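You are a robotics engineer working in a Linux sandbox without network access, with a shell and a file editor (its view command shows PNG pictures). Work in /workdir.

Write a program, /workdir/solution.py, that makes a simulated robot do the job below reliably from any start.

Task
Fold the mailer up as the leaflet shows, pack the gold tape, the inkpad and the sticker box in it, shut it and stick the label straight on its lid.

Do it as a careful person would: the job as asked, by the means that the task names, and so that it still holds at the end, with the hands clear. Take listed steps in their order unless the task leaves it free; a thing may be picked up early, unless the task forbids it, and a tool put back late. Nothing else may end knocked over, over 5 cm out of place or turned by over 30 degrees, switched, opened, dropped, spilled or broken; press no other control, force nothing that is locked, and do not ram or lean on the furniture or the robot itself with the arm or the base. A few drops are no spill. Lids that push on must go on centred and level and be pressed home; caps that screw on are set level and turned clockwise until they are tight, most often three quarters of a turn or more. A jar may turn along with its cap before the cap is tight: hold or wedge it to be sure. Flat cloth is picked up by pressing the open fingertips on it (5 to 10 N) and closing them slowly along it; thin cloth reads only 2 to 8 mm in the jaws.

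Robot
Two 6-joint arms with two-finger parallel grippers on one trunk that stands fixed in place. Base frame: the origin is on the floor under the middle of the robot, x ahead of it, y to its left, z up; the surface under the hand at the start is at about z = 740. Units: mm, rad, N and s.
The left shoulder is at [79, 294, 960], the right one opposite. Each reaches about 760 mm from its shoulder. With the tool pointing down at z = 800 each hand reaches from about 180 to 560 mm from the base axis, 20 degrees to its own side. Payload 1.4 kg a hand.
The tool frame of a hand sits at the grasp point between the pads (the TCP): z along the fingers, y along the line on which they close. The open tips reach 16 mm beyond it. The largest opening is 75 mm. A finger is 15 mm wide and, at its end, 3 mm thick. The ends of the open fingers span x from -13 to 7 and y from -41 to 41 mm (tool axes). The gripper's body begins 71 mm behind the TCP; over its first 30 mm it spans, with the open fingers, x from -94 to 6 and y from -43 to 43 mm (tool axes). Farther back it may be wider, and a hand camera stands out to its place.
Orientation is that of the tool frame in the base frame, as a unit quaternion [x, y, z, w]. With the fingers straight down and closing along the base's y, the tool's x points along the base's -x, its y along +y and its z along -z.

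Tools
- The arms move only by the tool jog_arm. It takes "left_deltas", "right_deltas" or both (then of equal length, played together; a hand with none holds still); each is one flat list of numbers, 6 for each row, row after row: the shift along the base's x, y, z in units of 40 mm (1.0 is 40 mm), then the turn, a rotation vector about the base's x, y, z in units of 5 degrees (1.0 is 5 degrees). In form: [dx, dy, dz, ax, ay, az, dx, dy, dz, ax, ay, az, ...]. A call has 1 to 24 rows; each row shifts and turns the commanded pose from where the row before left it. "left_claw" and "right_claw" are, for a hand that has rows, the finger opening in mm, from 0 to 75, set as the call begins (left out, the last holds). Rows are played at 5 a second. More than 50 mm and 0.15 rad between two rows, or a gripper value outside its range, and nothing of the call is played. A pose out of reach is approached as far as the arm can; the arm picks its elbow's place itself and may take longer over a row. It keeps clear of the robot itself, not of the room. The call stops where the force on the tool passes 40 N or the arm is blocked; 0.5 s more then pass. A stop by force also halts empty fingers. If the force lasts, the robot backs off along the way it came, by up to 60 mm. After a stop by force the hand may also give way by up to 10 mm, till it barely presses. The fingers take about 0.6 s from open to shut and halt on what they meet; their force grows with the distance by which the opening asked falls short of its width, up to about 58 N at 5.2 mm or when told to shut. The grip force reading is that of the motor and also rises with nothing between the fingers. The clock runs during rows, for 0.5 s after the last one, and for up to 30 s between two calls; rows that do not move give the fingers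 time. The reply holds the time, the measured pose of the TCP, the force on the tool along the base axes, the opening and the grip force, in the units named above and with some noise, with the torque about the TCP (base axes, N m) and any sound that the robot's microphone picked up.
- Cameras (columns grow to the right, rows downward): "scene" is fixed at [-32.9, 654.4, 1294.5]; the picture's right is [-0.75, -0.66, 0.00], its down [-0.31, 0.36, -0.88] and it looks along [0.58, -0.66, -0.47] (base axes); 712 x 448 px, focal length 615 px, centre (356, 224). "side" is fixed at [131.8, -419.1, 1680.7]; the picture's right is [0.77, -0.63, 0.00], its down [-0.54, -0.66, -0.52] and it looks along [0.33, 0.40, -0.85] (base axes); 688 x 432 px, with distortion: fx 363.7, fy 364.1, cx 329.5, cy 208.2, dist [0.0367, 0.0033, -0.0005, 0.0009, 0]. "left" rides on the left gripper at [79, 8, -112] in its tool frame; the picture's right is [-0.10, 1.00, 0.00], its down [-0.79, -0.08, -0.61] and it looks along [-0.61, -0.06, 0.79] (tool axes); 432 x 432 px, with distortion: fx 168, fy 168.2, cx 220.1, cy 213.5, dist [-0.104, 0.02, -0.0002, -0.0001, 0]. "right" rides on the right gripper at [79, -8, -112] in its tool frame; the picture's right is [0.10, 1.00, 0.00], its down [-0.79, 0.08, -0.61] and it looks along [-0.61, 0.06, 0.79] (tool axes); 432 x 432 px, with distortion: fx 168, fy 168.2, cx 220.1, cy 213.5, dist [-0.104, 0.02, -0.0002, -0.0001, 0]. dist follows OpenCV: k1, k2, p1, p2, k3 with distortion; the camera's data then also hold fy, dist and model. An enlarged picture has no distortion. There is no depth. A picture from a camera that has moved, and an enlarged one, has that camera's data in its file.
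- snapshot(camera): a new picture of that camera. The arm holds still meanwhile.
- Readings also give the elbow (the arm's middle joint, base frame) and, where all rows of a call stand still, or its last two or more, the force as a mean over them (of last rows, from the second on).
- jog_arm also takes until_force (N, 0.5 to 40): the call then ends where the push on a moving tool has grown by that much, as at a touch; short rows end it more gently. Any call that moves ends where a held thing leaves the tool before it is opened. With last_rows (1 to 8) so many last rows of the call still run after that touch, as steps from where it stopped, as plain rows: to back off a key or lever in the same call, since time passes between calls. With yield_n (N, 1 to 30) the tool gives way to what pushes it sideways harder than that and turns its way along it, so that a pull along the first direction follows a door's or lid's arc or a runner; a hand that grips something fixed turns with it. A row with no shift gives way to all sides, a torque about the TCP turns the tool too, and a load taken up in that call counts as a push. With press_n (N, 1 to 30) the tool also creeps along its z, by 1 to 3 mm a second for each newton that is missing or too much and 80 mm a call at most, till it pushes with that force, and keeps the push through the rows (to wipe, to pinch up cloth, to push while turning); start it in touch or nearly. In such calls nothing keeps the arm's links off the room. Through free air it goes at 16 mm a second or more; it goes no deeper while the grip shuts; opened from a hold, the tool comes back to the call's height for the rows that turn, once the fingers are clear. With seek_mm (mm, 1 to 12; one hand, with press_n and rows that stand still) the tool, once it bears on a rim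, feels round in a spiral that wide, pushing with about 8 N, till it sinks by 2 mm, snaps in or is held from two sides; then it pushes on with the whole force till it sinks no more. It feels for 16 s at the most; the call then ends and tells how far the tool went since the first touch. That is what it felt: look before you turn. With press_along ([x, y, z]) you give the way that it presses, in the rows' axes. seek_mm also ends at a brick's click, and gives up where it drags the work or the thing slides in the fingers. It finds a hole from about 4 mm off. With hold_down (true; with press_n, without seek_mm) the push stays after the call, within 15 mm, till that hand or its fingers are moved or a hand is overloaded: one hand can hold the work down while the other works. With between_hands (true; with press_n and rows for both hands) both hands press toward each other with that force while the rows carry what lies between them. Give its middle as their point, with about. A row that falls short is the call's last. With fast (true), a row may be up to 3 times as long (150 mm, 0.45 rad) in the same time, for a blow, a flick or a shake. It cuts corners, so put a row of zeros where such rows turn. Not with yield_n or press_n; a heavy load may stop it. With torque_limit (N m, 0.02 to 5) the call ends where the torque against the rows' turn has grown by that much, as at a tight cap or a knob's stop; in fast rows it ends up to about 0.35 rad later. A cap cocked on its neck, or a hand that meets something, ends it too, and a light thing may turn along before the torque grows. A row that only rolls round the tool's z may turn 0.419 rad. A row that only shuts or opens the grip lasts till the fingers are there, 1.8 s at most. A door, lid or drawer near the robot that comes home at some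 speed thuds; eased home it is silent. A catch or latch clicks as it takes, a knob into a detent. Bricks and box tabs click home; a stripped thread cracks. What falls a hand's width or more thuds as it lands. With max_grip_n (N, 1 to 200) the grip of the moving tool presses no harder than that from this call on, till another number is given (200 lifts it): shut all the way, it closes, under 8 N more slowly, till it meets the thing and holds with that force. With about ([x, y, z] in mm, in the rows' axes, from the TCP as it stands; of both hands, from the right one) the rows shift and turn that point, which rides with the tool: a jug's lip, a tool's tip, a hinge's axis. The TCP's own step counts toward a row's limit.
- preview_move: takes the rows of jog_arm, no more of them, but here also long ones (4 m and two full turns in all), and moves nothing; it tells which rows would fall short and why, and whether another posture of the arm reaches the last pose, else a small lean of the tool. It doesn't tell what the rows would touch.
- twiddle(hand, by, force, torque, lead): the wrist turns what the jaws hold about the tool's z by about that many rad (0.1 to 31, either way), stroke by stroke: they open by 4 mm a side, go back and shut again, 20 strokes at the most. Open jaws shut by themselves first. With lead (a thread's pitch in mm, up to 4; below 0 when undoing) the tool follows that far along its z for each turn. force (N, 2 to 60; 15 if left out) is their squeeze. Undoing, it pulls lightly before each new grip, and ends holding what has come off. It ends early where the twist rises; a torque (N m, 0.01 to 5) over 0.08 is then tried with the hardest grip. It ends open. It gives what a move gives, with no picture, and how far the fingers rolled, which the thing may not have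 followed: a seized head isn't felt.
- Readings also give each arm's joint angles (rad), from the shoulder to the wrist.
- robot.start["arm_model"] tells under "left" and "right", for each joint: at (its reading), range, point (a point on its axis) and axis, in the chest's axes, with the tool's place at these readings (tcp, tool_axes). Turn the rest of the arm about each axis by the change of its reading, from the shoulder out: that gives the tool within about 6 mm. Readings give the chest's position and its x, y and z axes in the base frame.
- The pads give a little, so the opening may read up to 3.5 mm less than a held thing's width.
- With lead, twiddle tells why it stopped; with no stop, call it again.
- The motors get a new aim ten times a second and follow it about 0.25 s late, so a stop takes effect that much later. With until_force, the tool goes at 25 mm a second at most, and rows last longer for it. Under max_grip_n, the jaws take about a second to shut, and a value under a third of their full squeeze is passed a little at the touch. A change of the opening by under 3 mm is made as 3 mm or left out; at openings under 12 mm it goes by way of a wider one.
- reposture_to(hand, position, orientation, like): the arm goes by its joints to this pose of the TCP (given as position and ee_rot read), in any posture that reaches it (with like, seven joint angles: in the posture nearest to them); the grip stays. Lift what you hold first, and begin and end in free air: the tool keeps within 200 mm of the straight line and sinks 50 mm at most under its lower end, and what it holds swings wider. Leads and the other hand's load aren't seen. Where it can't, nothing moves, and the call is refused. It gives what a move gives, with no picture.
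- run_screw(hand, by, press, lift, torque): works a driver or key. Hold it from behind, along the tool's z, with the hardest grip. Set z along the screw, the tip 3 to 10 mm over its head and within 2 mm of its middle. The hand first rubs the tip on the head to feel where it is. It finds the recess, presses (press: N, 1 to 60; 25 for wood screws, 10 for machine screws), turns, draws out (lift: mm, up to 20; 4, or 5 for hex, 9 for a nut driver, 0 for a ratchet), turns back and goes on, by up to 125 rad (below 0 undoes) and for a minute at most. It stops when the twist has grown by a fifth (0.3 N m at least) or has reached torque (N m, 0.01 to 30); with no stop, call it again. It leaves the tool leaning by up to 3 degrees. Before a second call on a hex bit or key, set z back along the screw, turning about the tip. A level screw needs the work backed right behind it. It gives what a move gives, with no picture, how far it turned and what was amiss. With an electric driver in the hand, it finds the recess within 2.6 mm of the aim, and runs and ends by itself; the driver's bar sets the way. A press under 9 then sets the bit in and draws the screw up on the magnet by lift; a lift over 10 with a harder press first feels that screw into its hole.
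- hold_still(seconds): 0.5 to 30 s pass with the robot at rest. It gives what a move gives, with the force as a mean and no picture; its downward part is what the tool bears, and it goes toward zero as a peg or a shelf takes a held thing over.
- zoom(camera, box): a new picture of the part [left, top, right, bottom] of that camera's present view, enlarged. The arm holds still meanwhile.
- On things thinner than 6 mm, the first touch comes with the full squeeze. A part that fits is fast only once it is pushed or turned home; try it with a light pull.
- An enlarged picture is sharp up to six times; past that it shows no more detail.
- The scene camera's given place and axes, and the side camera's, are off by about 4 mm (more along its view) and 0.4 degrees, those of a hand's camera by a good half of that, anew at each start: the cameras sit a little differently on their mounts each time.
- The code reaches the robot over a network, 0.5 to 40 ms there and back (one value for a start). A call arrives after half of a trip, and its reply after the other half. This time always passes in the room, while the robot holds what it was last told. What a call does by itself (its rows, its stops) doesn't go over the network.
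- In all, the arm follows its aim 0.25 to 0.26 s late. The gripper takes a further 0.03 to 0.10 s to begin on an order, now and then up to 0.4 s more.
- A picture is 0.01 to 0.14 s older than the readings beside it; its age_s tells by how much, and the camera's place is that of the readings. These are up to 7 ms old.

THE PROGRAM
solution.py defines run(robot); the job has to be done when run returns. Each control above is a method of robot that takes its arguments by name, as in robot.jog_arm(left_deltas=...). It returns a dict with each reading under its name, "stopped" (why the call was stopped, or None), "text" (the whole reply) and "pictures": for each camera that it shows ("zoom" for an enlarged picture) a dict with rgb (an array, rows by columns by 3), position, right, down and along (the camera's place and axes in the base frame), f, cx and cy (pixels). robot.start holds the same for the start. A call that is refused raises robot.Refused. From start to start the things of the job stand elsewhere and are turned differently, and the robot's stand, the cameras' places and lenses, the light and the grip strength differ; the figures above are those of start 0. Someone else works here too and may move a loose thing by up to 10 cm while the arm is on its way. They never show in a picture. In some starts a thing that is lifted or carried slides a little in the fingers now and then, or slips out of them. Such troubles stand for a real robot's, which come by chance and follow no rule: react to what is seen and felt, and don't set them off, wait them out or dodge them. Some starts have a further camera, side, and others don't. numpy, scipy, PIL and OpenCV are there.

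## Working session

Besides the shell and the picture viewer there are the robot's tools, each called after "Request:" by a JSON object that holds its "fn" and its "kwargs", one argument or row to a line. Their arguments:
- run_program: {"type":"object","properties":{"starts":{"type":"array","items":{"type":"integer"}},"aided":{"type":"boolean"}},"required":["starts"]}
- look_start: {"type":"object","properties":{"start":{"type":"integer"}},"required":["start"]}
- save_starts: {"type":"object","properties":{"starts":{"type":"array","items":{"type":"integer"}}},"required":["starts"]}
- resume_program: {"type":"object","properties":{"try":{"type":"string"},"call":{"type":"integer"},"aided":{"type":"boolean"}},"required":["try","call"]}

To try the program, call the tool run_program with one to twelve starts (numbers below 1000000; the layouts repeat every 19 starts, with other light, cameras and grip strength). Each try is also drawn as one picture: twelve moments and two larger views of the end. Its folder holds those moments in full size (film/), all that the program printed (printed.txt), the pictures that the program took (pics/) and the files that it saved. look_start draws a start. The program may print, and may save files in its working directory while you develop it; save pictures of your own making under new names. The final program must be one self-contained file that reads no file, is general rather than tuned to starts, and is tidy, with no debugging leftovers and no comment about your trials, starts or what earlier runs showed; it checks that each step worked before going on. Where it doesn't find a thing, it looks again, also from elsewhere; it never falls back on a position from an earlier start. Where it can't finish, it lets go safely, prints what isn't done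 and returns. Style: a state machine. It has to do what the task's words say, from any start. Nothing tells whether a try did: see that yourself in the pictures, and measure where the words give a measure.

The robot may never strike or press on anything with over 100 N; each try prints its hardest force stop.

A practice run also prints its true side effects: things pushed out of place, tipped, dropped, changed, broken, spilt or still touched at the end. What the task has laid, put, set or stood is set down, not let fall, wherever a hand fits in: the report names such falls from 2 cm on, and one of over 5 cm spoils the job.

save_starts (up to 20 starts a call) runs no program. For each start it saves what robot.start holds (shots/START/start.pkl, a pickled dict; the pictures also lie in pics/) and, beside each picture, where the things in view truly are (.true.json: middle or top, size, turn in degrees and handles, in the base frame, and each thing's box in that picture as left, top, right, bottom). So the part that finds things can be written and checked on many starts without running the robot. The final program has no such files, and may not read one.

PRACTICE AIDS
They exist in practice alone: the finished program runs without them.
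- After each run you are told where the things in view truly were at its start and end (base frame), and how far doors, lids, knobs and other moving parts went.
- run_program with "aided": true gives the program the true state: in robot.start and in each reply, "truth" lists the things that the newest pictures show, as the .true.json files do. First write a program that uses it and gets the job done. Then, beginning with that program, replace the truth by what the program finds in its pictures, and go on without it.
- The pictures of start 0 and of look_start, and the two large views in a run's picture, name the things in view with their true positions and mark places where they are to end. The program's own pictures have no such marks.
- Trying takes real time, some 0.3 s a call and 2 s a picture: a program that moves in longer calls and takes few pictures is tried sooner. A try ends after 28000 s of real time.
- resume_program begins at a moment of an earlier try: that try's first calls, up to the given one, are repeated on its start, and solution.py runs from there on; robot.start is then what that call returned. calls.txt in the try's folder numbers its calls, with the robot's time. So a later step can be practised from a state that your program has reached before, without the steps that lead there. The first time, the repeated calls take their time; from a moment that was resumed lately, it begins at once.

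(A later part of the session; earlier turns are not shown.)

```bash
cd /workdir && wc -l src/*.py exp/*.py tools/* && ls runs | tail -5
```

```text
  143 src/a_base.py
  308 src/b_arm.py
   95 src/c_card.py
  244 src/d_sight.py
   66 src/dev.py
  199 src/e_room.py
  156 src/f_skill.py
   15 exp/an1.py
   13 exp/an10.py
   27 exp/an2.py
   27 exp/an3.py
   21 exp/an4.py
   49 exp/an5.py
    8 exp/an6.py
   26 exp/an7.py
   11 exp/an8.py
    9 exp/an9.py
   28 exp/cal.py
   55 exp/common.py
    2 exp/e1.py
   18 exp/e2.py
   18 exp/e3.py
   17 exp/fing.py
   29 exp/kin.py
   17 exp/prim.py
   26 exp/rect.py
   60 exp/vis0.py
    7 tools/build.py
   30 tools/dry.py
   10 tools/env.py
   18 tools/geo.py
    3 tools/last.sh
   12 tools/lay.py
   17 tools/mont.py
    4 tools/pics.sh
 1788 total
031_start3
032_start3
033_start3
034_start3
035_start3
```

```bash
cd /workdir && cat src/a_base.py src/b_arm.py
```

```text
from collections import namedtuple
from functools import lru_cache

import cv2
import numpy as np
from scipy.spatial import ConvexHull
from scipy.spatial.transform import Rotation

X, Y, Z = np.eye(3)
DEG = np.pi / 180


class Trouble(Exception):
    """A step did not work out."""


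# ---------------------------------------------------------------- geometry

def vec(*values):
    return np.array(values, float)


def unit(v):
    v = np.asarray(v, float)
    return v / (np.linalg.norm(v, axis=-1, keepdims=True) + 1e-12)


def cross(a, b):
    a, b = np.asarray(a), np.asarray(b)
    return a[..., [1, 2, 0]] * b[..., [2, 0, 1]] - a[..., [2, 0, 1]] * b[..., [1, 2, 0]]


def turn(v):
    """Rotation matrix of a rotation vector."""
    angle = np.sqrt(v[0] ** 2 + v[1] ** 2 + v[2] ** 2)
    if angle < 1e-12:
        return np.eye(3)
    x, y, z = v[0] / angle, v[1] / angle, v[2] / angle
    k = np.array([[0, -z, y], [z, 0, -x], [-y, x, 0]])
    return np.eye(3) + np.sin(angle) * k + (1 - np.cos(angle)) * (k @ k)


def turn_of(m):
    """Rotation vector of a rotation matrix."""
    v = vec(m[2, 1] - m[1, 2], m[0, 2] - m[2, 0], m[1, 0] - m[0, 1]) / 2
    sine, cosine = np.linalg.norm(v), (m[0, 0] + m[1, 1] + m[2, 2] - 1) / 2
    if cosine < -0.9:
        return Rotation.from_matrix(m[:3, :3]).as_rotvec()
    return v * (np.arctan2(sine, cosine) / sine if sine > 1e-9 else 1.0)


def frame(place=(0, 0, 0), axes=None):
    t = np.eye(4)
    t[:3, 3] = place
    if axes is not None:
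        t[:3, :3] = axes
    return t


def inverse(t):
    return frame(-t[:3, :3].T @ t[:3, 3], t[:3, :3].T)


def carry(t, points):
    return np.asarray(points, float) @ t[:3, :3].T + t[:3, 3]


def about(point, v):
    """The motion that turns by the rotation vector v round a point."""
    m = turn(v)
    return frame(point - m @ point, m)


def nudge(six):
    """A small motion given as a shift in mm and a turn in mrad."""
    return frame(six[:3], turn(six[3:] / 1000))


def shifted(t, by):
    return frame(t[:3, 3] + by, t[:3, :3])


def blend(a, b, share):
    spin = turn_of(b[:3, :3] @ a[:3, :3].T)
    return frame(a[:3, 3] + share * (b[:3, 3] - a[:3, 3]), turn(share * spin) @ a[:3, :3])


def gap(a, b):
    """Distance and angle between two frames."""
    return np.linalg.norm(b[:3, 3] - a[:3, 3]), np.linalg.norm(turn_of(b[:3, :3] @ a[:3, :3].T))


def wrapped(angle, period=2 * np.pi):
    return (angle + period / 2) % period - period / 2


def heading(t):
    return np.arctan2(t[1, 0], t[0, 0])


def twist_columns(t, at):
    """How a point and the axes with it move per mm and mrad of a nudge of frame t."""
    axes = t[:3, :3]
    out = np.zeros((6, 6))
    out[:3, :3] = axes
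    out[:3, 3:] = cross(axes.T, at - t[:3, 3]).T / 1000
    out[3:, 3:] = axes / 1000
    return out


class Belief:
    """One Gaussian estimate of all that the pictures calibrate, kept in named blocks."""

    def __init__(self):
        self.mean, self.cov, self.blocks = np.zeros(0), np.zeros((0, 0)), {}

    def __getitem__(self, name):
        return self.mean[self.blocks[name]]

    def reset(self, name, mean, spread):
        mean = np.atleast_1d(np.array(mean, float))
        if name not in self.blocks:
            self.blocks[name] = slice(len(self.mean), len(self.mean) + len(mean))
            self.mean = np.pad(self.mean, (0, len(mean)))
            self.cov = np.pad(self.cov, (0, len(mean)))
        block = self.blocks[name]
        self.mean[block] = mean
        self.cov[block, :] = self.cov[:, block] = 0
        self.loosen(name, spread)

    def loosen(self, name, spread):
        block = self.blocks[name]
        self.cov[block, block] += np.diag(np.ones(block.stop - block.start) * np.square(spread))

    def learn(self, slopes, misses, noise):
        """Takes in measurements that differ from the estimate by misses."""
        shared = self.cov @ slopes.T
        gain = shared @ np.linalg.inv(slopes @ shared + np.eye(len(misses)) * np.square(noise))
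        self.mean = self.mean + gain @ misses
        self.cov = self.cov - (gain @ shared.T + shared @ gain.T) / 2

    def spread(self, name):
        return np.sqrt(np.diag(self.cov)[self.blocks[name]])


# ---------------------------------------------------------------- the robot

TIP = 16.0                      # hand frames in this program sit at the fingertips
JOINTS = [0, 1, 3, 4, 5, 6]
MID_POSTURE = vec(0.6, 0.7, 1.3, 0.8, 1.57, 0.4)
STIFFNESS = vec(80, 80, 80, 10, 10, 10)         # N m per rad
DOWN = np.diag([-1.0, 1.0, -1.0])


def hull(*levels):
    """Planes and corners of a convex solid made of rectangles (z, x0, x1, y0, y1)."""
    corners = vec(*[(x, y, z) for z, x0, x1, y0, y1 in levels for x in (x0, x1) for y in (y0, y1)])
    return np.unique(ConvexHull(corners).equations.round(6), axis=0), corners


FINGER = [hull((0, -6.5, 6, 0, 2.2), (-28, -33, 6.5, 0, 7.5)),
          hull((-28, -33, 6.5, 0, 7.5), (-54, -60, 6.5, 0, 18)),
          hull((-54, -60, 6.5, 0, 18), (-71, -94, 6.5, 0, 24), (-87, -94, 6.5, 0, 24))]
BODY = [hull((-85, -94, 6, -43, 43), (-112, -94, 6, -43, 43)),
        hull((-112, -96, -12, -33, 33), (-215, -78, -12, -33, 33)),
        hull((-106, 64, 104, -24, 24), (-150, 64, 104, -24, 24)),
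        hull((-128, -12, 70, -14, 14), (-148, -12, 70, -14, 14))]


class Arm:
    """Kinematics of one arm, its errors as calibrated so far, and what it was last told."""

    def __init__(self, name, start, belief):
        model = start["arm_model"][name]
        chest = frame(start["chest position"], Rotation.from_matrix(np.transpose(start["chest axes"])).as_matrix())
        self.name, self.side, self.belief = name, (1 if name == "left" else -1), belief
        self.zero = vec(*model["at"])[JOINTS]
        self.limits = vec(*model["range"])[JOINTS]
        self.points = carry(chest, vec(*model["point"])[JOINTS])
        self.axes = unit(vec(*model["axis"])[JOINTS]) @ chest[:3, :3].T
        self.tool = chest @ frame(model["tcp"], Rotation.from_matrix(np.transpose(model["tool_axes"])).as_matrix())
        self.mount = frame(-TIP * Z) @ inverse(self.tool) @ camera_frame(start["pictures"][name])
        self.q, self.aim, self.sent = self.zero.copy(), self.zero.copy(), self.zero.copy()
        self.way = np.zeros(6)                                  # how each joint last turned
        self.drag = np.tile(vec(8, 20, 16, 11, 13, 12) / 1000, (2, 1))  # lag by friction, down and up
        self.lean = np.zeros(6)                                 # which way each command leads
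        self.push, self.force = np.zeros(3), np.zeros(3)
        self.claw = self.width = start[name + "_grip_width"]
        self.adrift = False                                     # the robot's own aim is not known exactly
        belief.reset(name + " zero", [0, 5, 2, 0, 0, 0], [6, 10, 10, 47, 28, 28])
        belief.reset(name + " gain", np.zeros(6), [1.5, 1.5, 3, 5, 2.5, 1.5])
        belief.reset(name + " sag", [0, 0.64, 0.25, 7.5, 13, 0], [0.01, 0.3, 0.5, 2.7, 2, 0.01])
        belief.reset(name + " play", [3, 1.45, 0.5, 1.05, 1.2, 1.1], [0.4, 0.4, 0.1, 0.2, 0.1, 0.1])
        belief.reset(name + " foot", [0, 0, -2, 0, -17, 0], [25, 25, 25, 3, 8, 4])
        belief.reset(name + " lens", np.zeros(6), [2, 2, 2.6, 4, 4, 4])
        home = self.solve(frame([340, self.points[0, 1], 840], DOWN), self.zero)
        tcp = carry(self.linkage(home + self.error(home, 0))[0], -TIP * Z)
        belief.learn(self.sway(home, np.zeros(6), tcp)[:3], self.chain(home)[0][:3, 3] - tcp, 1.8)

    def chain(self, q):
        """The TCP frame, joint axes and joint points as the robot itself reckons them."""
        t, axes, points = np.eye(4), np.empty((6, 3)), np.empty((6, 3))
        for i in range(6):
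            axes[i], points[i] = t[:3, :3] @ self.axes[i], t[:3, :3] @ self.points[i] + t[:3, 3]
            t = t @ about(self.points[i], self.axes[i] * (q[i] - self.zero[i]))
        return t @ self.tool, axes, points

    def load(self, q):
        """Rough torque of the arm's own weight on each joint."""
        t, axes, points = self.chain(q)
        centres = vec(points[0], points[1:3].mean(0), points[2:4].mean(0), points[3], points[5],
                      carry(t, [-35, 0, -90]))
        weights = vec(0, 15, 10, 4.5, 4, 7)[:, None]
        moments = np.cumsum((centres * weights)[::-1], 0)[::-1] - points * np.cumsum(weights[::-1], 0)[::-1]
        return (cross(moments, -Z) * axes).sum(1) / 1000

    def error(self, q, way):
        b, n = self.belief, self.name
        return (b[n + " zero"] + b[n + " gain"] * (q - MID_POSTURE) + b[n + " sag"] * self.load(q)
                - b[n + " play"] * way) / 1000

    def linkage(self, angles):
        """Fingertip frame, axes and points for the angles that the links truly have."""
        foot = frame(self.points[0]) @ nudge(self.belief[self.name + " foot"]) @ frame(-self.points[0])
        t, axes, points = self.chain(angles)
        return foot @ t @ frame(TIP * Z), axes @ foot[:3, :3].T, carry(foot, points)

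    def sway(self, q, way, point):
        """How a point riding on the hand shifts and turns with each number of the belief."""
        blocks, out = self.belief.blocks, np.zeros((6, len(self.belief.mean)))
        _, axes, points = self.linkage(q + self.error(q, way))
        joints = np.vstack([cross(axes, point - points).T, axes.T]) / 1000
        for block, factor in (("zero", 1), ("gain", q - MID_POSTURE), ("sag", self.load(q)), ("play", -way)):
            out[:, blocks[self.name + " " + block]] = joints * factor
        out[:, blocks[self.name + " foot"]] = twist_columns(frame(self.points[0]), point)
        return out

    def hand(self):
        """Where the fingertips truly are."""
        return self.linkage(self.q + self.error(self.q, self.way))[0]

    def goal(self):
        """Where the fingertips were last told to be."""
        return self.linkage(self.aim + self.error(self.aim, 0))[0]

    def solve(self, target, seed=None):
        """Joint readings that bring the fingertips to a frame, or None."""
        if seed is None:
            wrist = carry(target, [-44, 0, -185]) - self.points[0]
            swing = -np.arctan2(wrist[1], wrist[0])
            seed = vec(swing, 0.6, 1.4, 0.8, 1.57, wrapped(turn_of(target[:3, :3] @ DOWN)[2] + swing))
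        angles = seed + self.error(seed, 0)
        for _ in range(14):
            t, axes, points = self.linkage(angles)
            miss = np.r_[target[:3, 3] - t[:3, 3], 200 * turn_of(target[:3, :3] @ t[:3, :3].T)]
            if abs(miss).max() < 0.03:
                q = angles - self.error(angles - self.error(angles, 0), 0)
                return q if self.room(q) > 0.04 else None
            j = np.vstack([cross(axes, t[:3, 3] - points).T, 200 * axes.T])
            step = np.linalg.solve(j.T @ j + 4 * np.eye(6), j.T @ miss)
            angles = angles + step * min(1, 0.5 / abs(step).max())
            angles = np.clip(angles, self.limits[:, 0] - 0.1, self.limits[:, 1] + 0.1)
            angles[2] = max(angles[2], 0.3)
        return None

    def room(self, q):
        """How far the nearest joint is from its end."""
        return min((q - self.limits[:, 0]).min(), (self.limits[:, 1] - q).min(), q[2] - 0.3)

    @staticmethod
    def solids(t, width):
        """The hand's convex parts at frame t, each as (frame, planes, corners)."""
        parts = [(t, *solid) for solid in BODY]
        for side in (1, -1):
            finger = t @ frame(side * width / 2 * Y, np.diag([1.0, side, 1.0]))
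            parts += [(finger, *solid) for solid in FINGER]
        return parts

    def read(self, reply):
        q = vec(*reply[self.name + "_joint angles"])[JOINTS]
        moved = abs(q - self.q) > 0.003
        pushed = abs(self.sent - q) > 0.4 * self.drag.mean(0)
        self.way = np.where(moved, np.sign(np.where(pushed, self.sent - q, q - self.q)), self.way)
        self.q, self.width = q, reply[self.name + "_grip_width"]
        self.force = vec(*reply.get(self.name + "_mean force", reply[self.name + "_wrist_force"]))

    def lead(self, way):
        """The extra command that overcomes each joint's friction."""
        return np.where(way > 0, self.drag[1], self.drag[0]) * way

    def levers(self, q):
        t, axes, points = self.chain(q)
        return cross(axes, carry(t, TIP * Z) - points)

    def strain(self, q, push):
        """The extra command that makes the fingertips push with a force."""
        return self.levers(q) @ push / 1000 / STIFFNESS if push.any() else np.zeros(6)

    def force_for(self, shift):
        """The force that the soft joints build up over a shift of the fingertips."""
        levers = self.levers(self.aim)
        return np.linalg.solve(levers.T @ (levers / STIFFNESS[:, None]) / 1000, shift)


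def camera_frame(picture):
    axes = np.transpose([picture["right"], picture["down"], picture["along"]])
    return frame(picture["position"], Rotation.from_matrix(axes).as_matrix())


class Rig:
    """Moves the fingertips of one or both arms along paths given in the true base frame."""

    def __init__(self, robot, belief):
        self.robot, self.belief = robot, belief
        self.left, self.right = (Arm(name, robot.start, belief) for name in ("left", "right"))
        self.arms = (self.left, self.right)

    def other(self, arm):
        return self.right if arm is self.left else self.left

    def send(self, orders, claws=None, **options):
        """Plays rows of joint commands, given per arm."""
        claws = claws or {}
        count = max(len(rows) for rows in orders.values())
        tracks = {arm: [arm.sent] + list(rows) + [rows[-1]] * (count - len(rows)) for arm, rows in orders.items()}
        steps = {arm: [] for arm in tracks}
        for k in range(count):
            gaps = [gap(arm.chain(t[k])[0], arm.chain(t[k + 1])[0]) for arm, t in tracks.items()]
            pieces = int(max(max(d / 47, a / 0.142) for d, a in gaps)) + 1
            for arm, t in tracks.items():
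                steps[arm] += [t[k] + (t[k + 1] - t[k]) * (i + 1) / pieces for i in range(pieces)]
        total = len(next(iter(steps.values())))
        for first in range(0, total, 24):
            call = dict(options)
            for arm, rows in steps.items():
                deltas, before = [], arm.chain(arm.sent)[0]
                for q in rows[first:first + 24]:
                    after = arm.chain(q)[0]
                    deltas += list((after[:3, 3] - before[:3, 3]) / 40)
                    deltas += list(turn_of(after[:3, :3] @ before[:3, :3].T) / (5 * DEG))
                    before, arm.sent = after, q
                call[arm.name + "_deltas"] = [float(d) for d in deltas]
                if claws.get(arm, arm.claw) != arm.claw:
                    call[arm.name + "_claw"] = arm.claw = float(claws[arm])
            reply = self.robot.jog_arm(**call)
            for arm in self.arms:
                arm.read(reply)
            if reply["stopped"] or "out of reach" in reply["text"]:
                for arm in steps:
                    arm.sent, arm.aim, arm.push, arm.lean = arm.q.copy(), arm.q.copy(), np.zeros(3), np.zeros(6)
                    arm.adrift = not reply["stopped"]
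                raise Trouble("a move was stopped: %s" % (reply["stopped"] or "out of reach"))

    def trace(self, paths, speed, ease=True):
        """Joint readings, row by row, along straight lines through each arm's frames."""
        rows = {arm: [arm.aim] for arm in paths}
        before = {arm: arm.goal() for arm in paths}
        for k in range(max(len(path) for path in paths.values())):
            after = {arm: path[min(k, len(path) - 1)] for arm, path in paths.items()}
            gaps = [gap(before[arm], after[arm]) for arm in paths]
            count = int(max(max(d / (speed / 5), a / min(0.13, speed / 600)) for d, a in gaps) + 0.99) or 1
            for arm in paths:
                for i in range(count):
                    q = arm.solve(blend(before[arm], after[arm], (i + 1) / count), rows[arm][-1])
                    if q is None:
                        raise Trouble("the %s hand cannot reach %s" % (arm.name, after[arm][:3, 3].round()))
                    rows[arm].append(q)
            before = after
        step = max(max(d, 150 * a) for d, a in gaps) / count
        while ease and step > 3.5:
            step *= 0.4
            for qs in rows.values():
                qs.insert(-1, 0.4 * qs[-2] + 0.6 * qs[-1])
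        return rows

    def play(self, rows, claws=None, rest=0, pushes=None, **options):
        """Runs joint rows with the lead that friction and play call for, easing into the given pushes."""
        orders = {}
        for arm, qs in rows.items():
            orders[arm], push = [], np.asarray((pushes or {}).get(arm, arm.push), float)
            push = np.linspace(arm.push, push, len(qs)) if push.ndim == 1 else push
            for k in range(1, len(qs)):
                arm.lean = np.clip(arm.lean + (qs[k] - qs[k - 1]) / 0.0005, -1, 1)
                slack = arm.lean * self.belief[arm.name + " play"] / 1000
                strain = arm.strain(qs[k], push[k])
                orders[arm].append(qs[k] + arm.lead(arm.lean) + slack + strain)
            orders[arm] += orders[arm][-1:] * rest
            arm.aim, arm.push = qs[-1], push[-1]
        self.send(orders, claws, **options)

    def move(self, arm, *path, speed=120, claw=None, rest=0, push=None, **options):
        self.play(self.trace({arm: path}, speed), None if claw is None else {arm: claw}, rest,
                  None if push is None else {arm: push}, **options)

    def glide(self, arm, steps, speed=50, claw=None, rest=0):
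        """Goes through pairs of a frame and the push to exert there, without a halt."""
        rows, pushes, start = [arm.aim], [arm.push], arm.aim
        for target, push in steps:
            part = self.trace({arm: [target]}, speed, False)[arm][1:]
            pushes += list(np.linspace(pushes[-1], push, len(part) + 1)[1:])
            rows += part
            arm.aim = rows[-1]
        arm.aim = start
        self.play({arm: rows}, None if claw is None else {arm: claw}, rest, {arm: np.array(pushes)})

    def move_both(self, paths, speed=120, claws=None, rest=0, pushes=None):
        self.play(self.trace(paths, speed), claws, rest, pushes)

    def press(self, arm, push, rows=3, rest=0):
        """Changes the push of fingertips that already touch something."""
        arm.lean = np.zeros(6)
        self.play({arm: [arm.aim] * (rows + 1)}, None, rest, {arm: push})

    def strive(self, arm, limit, within=1.5, tries=4):
        """Pushes harder, up to a limit, till the fingertips are where they were told to be."""
        for _ in range(tries):
            miss = arm.goal()[:3, 3] - arm.hand()[:3, 3]
            if np.linalg.norm(miss) < within:
                return True
            push = arm.push + arm.force_for(miss)
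            self.play({arm: [arm.aim] * 3}, None, 1, {arm: push * min(1, limit / np.linalg.norm(push))})
        return False

    def grip(self, arm, width, rows=3, **options):
        self.send({arm: [arm.sent] * rows}, {arm: width}, **options)

    def learn_drag(self, arm):
        """After a move through free air, notes how far each joint has stayed behind."""
        lag = arm.sent - arm.q
        for j in np.flatnonzero(abs(arm.lean) == 1):
            up = int(arm.lean[j] > 0)
            seen = np.clip(lag[j] if up else -lag[j], 0.6 * arm.drag[up, j], 1.8 * arm.drag[up, j])
            arm.drag[up, j] += 0.2 * (seen - arm.drag[up, j])

    def settle(self, *arms, within=0.8, tries=4):
        """In free air, creeps on till the fingertips are where they were told to be."""
        for _ in range(tries):
            orders = {}
            for arm in arms:
                distance, angle = gap(arm.hand(), arm.goal())
                if distance < within and angle < 0.02:
                    continue
                miss = arm.aim - arm.q + arm.way * self.belief[arm.name + " play"] / 1000
                way = np.sign(miss)
                onward = way * (arm.sent - arm.q) > 0.5 * arm.drag.mean(0)
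                order = np.where(onward, arm.sent + miss, arm.q + miss + 0.85 * arm.lead(way))
                order = np.clip(order, arm.aim - 1.5 * arm.drag[0] - 0.004, arm.aim + 1.5 * arm.drag[1] + 0.004)
                orders[arm] = [np.where(abs(miss) > 0.0008, order, arm.sent)] * 2
            if not orders:
                return
            self.send(orders)
```

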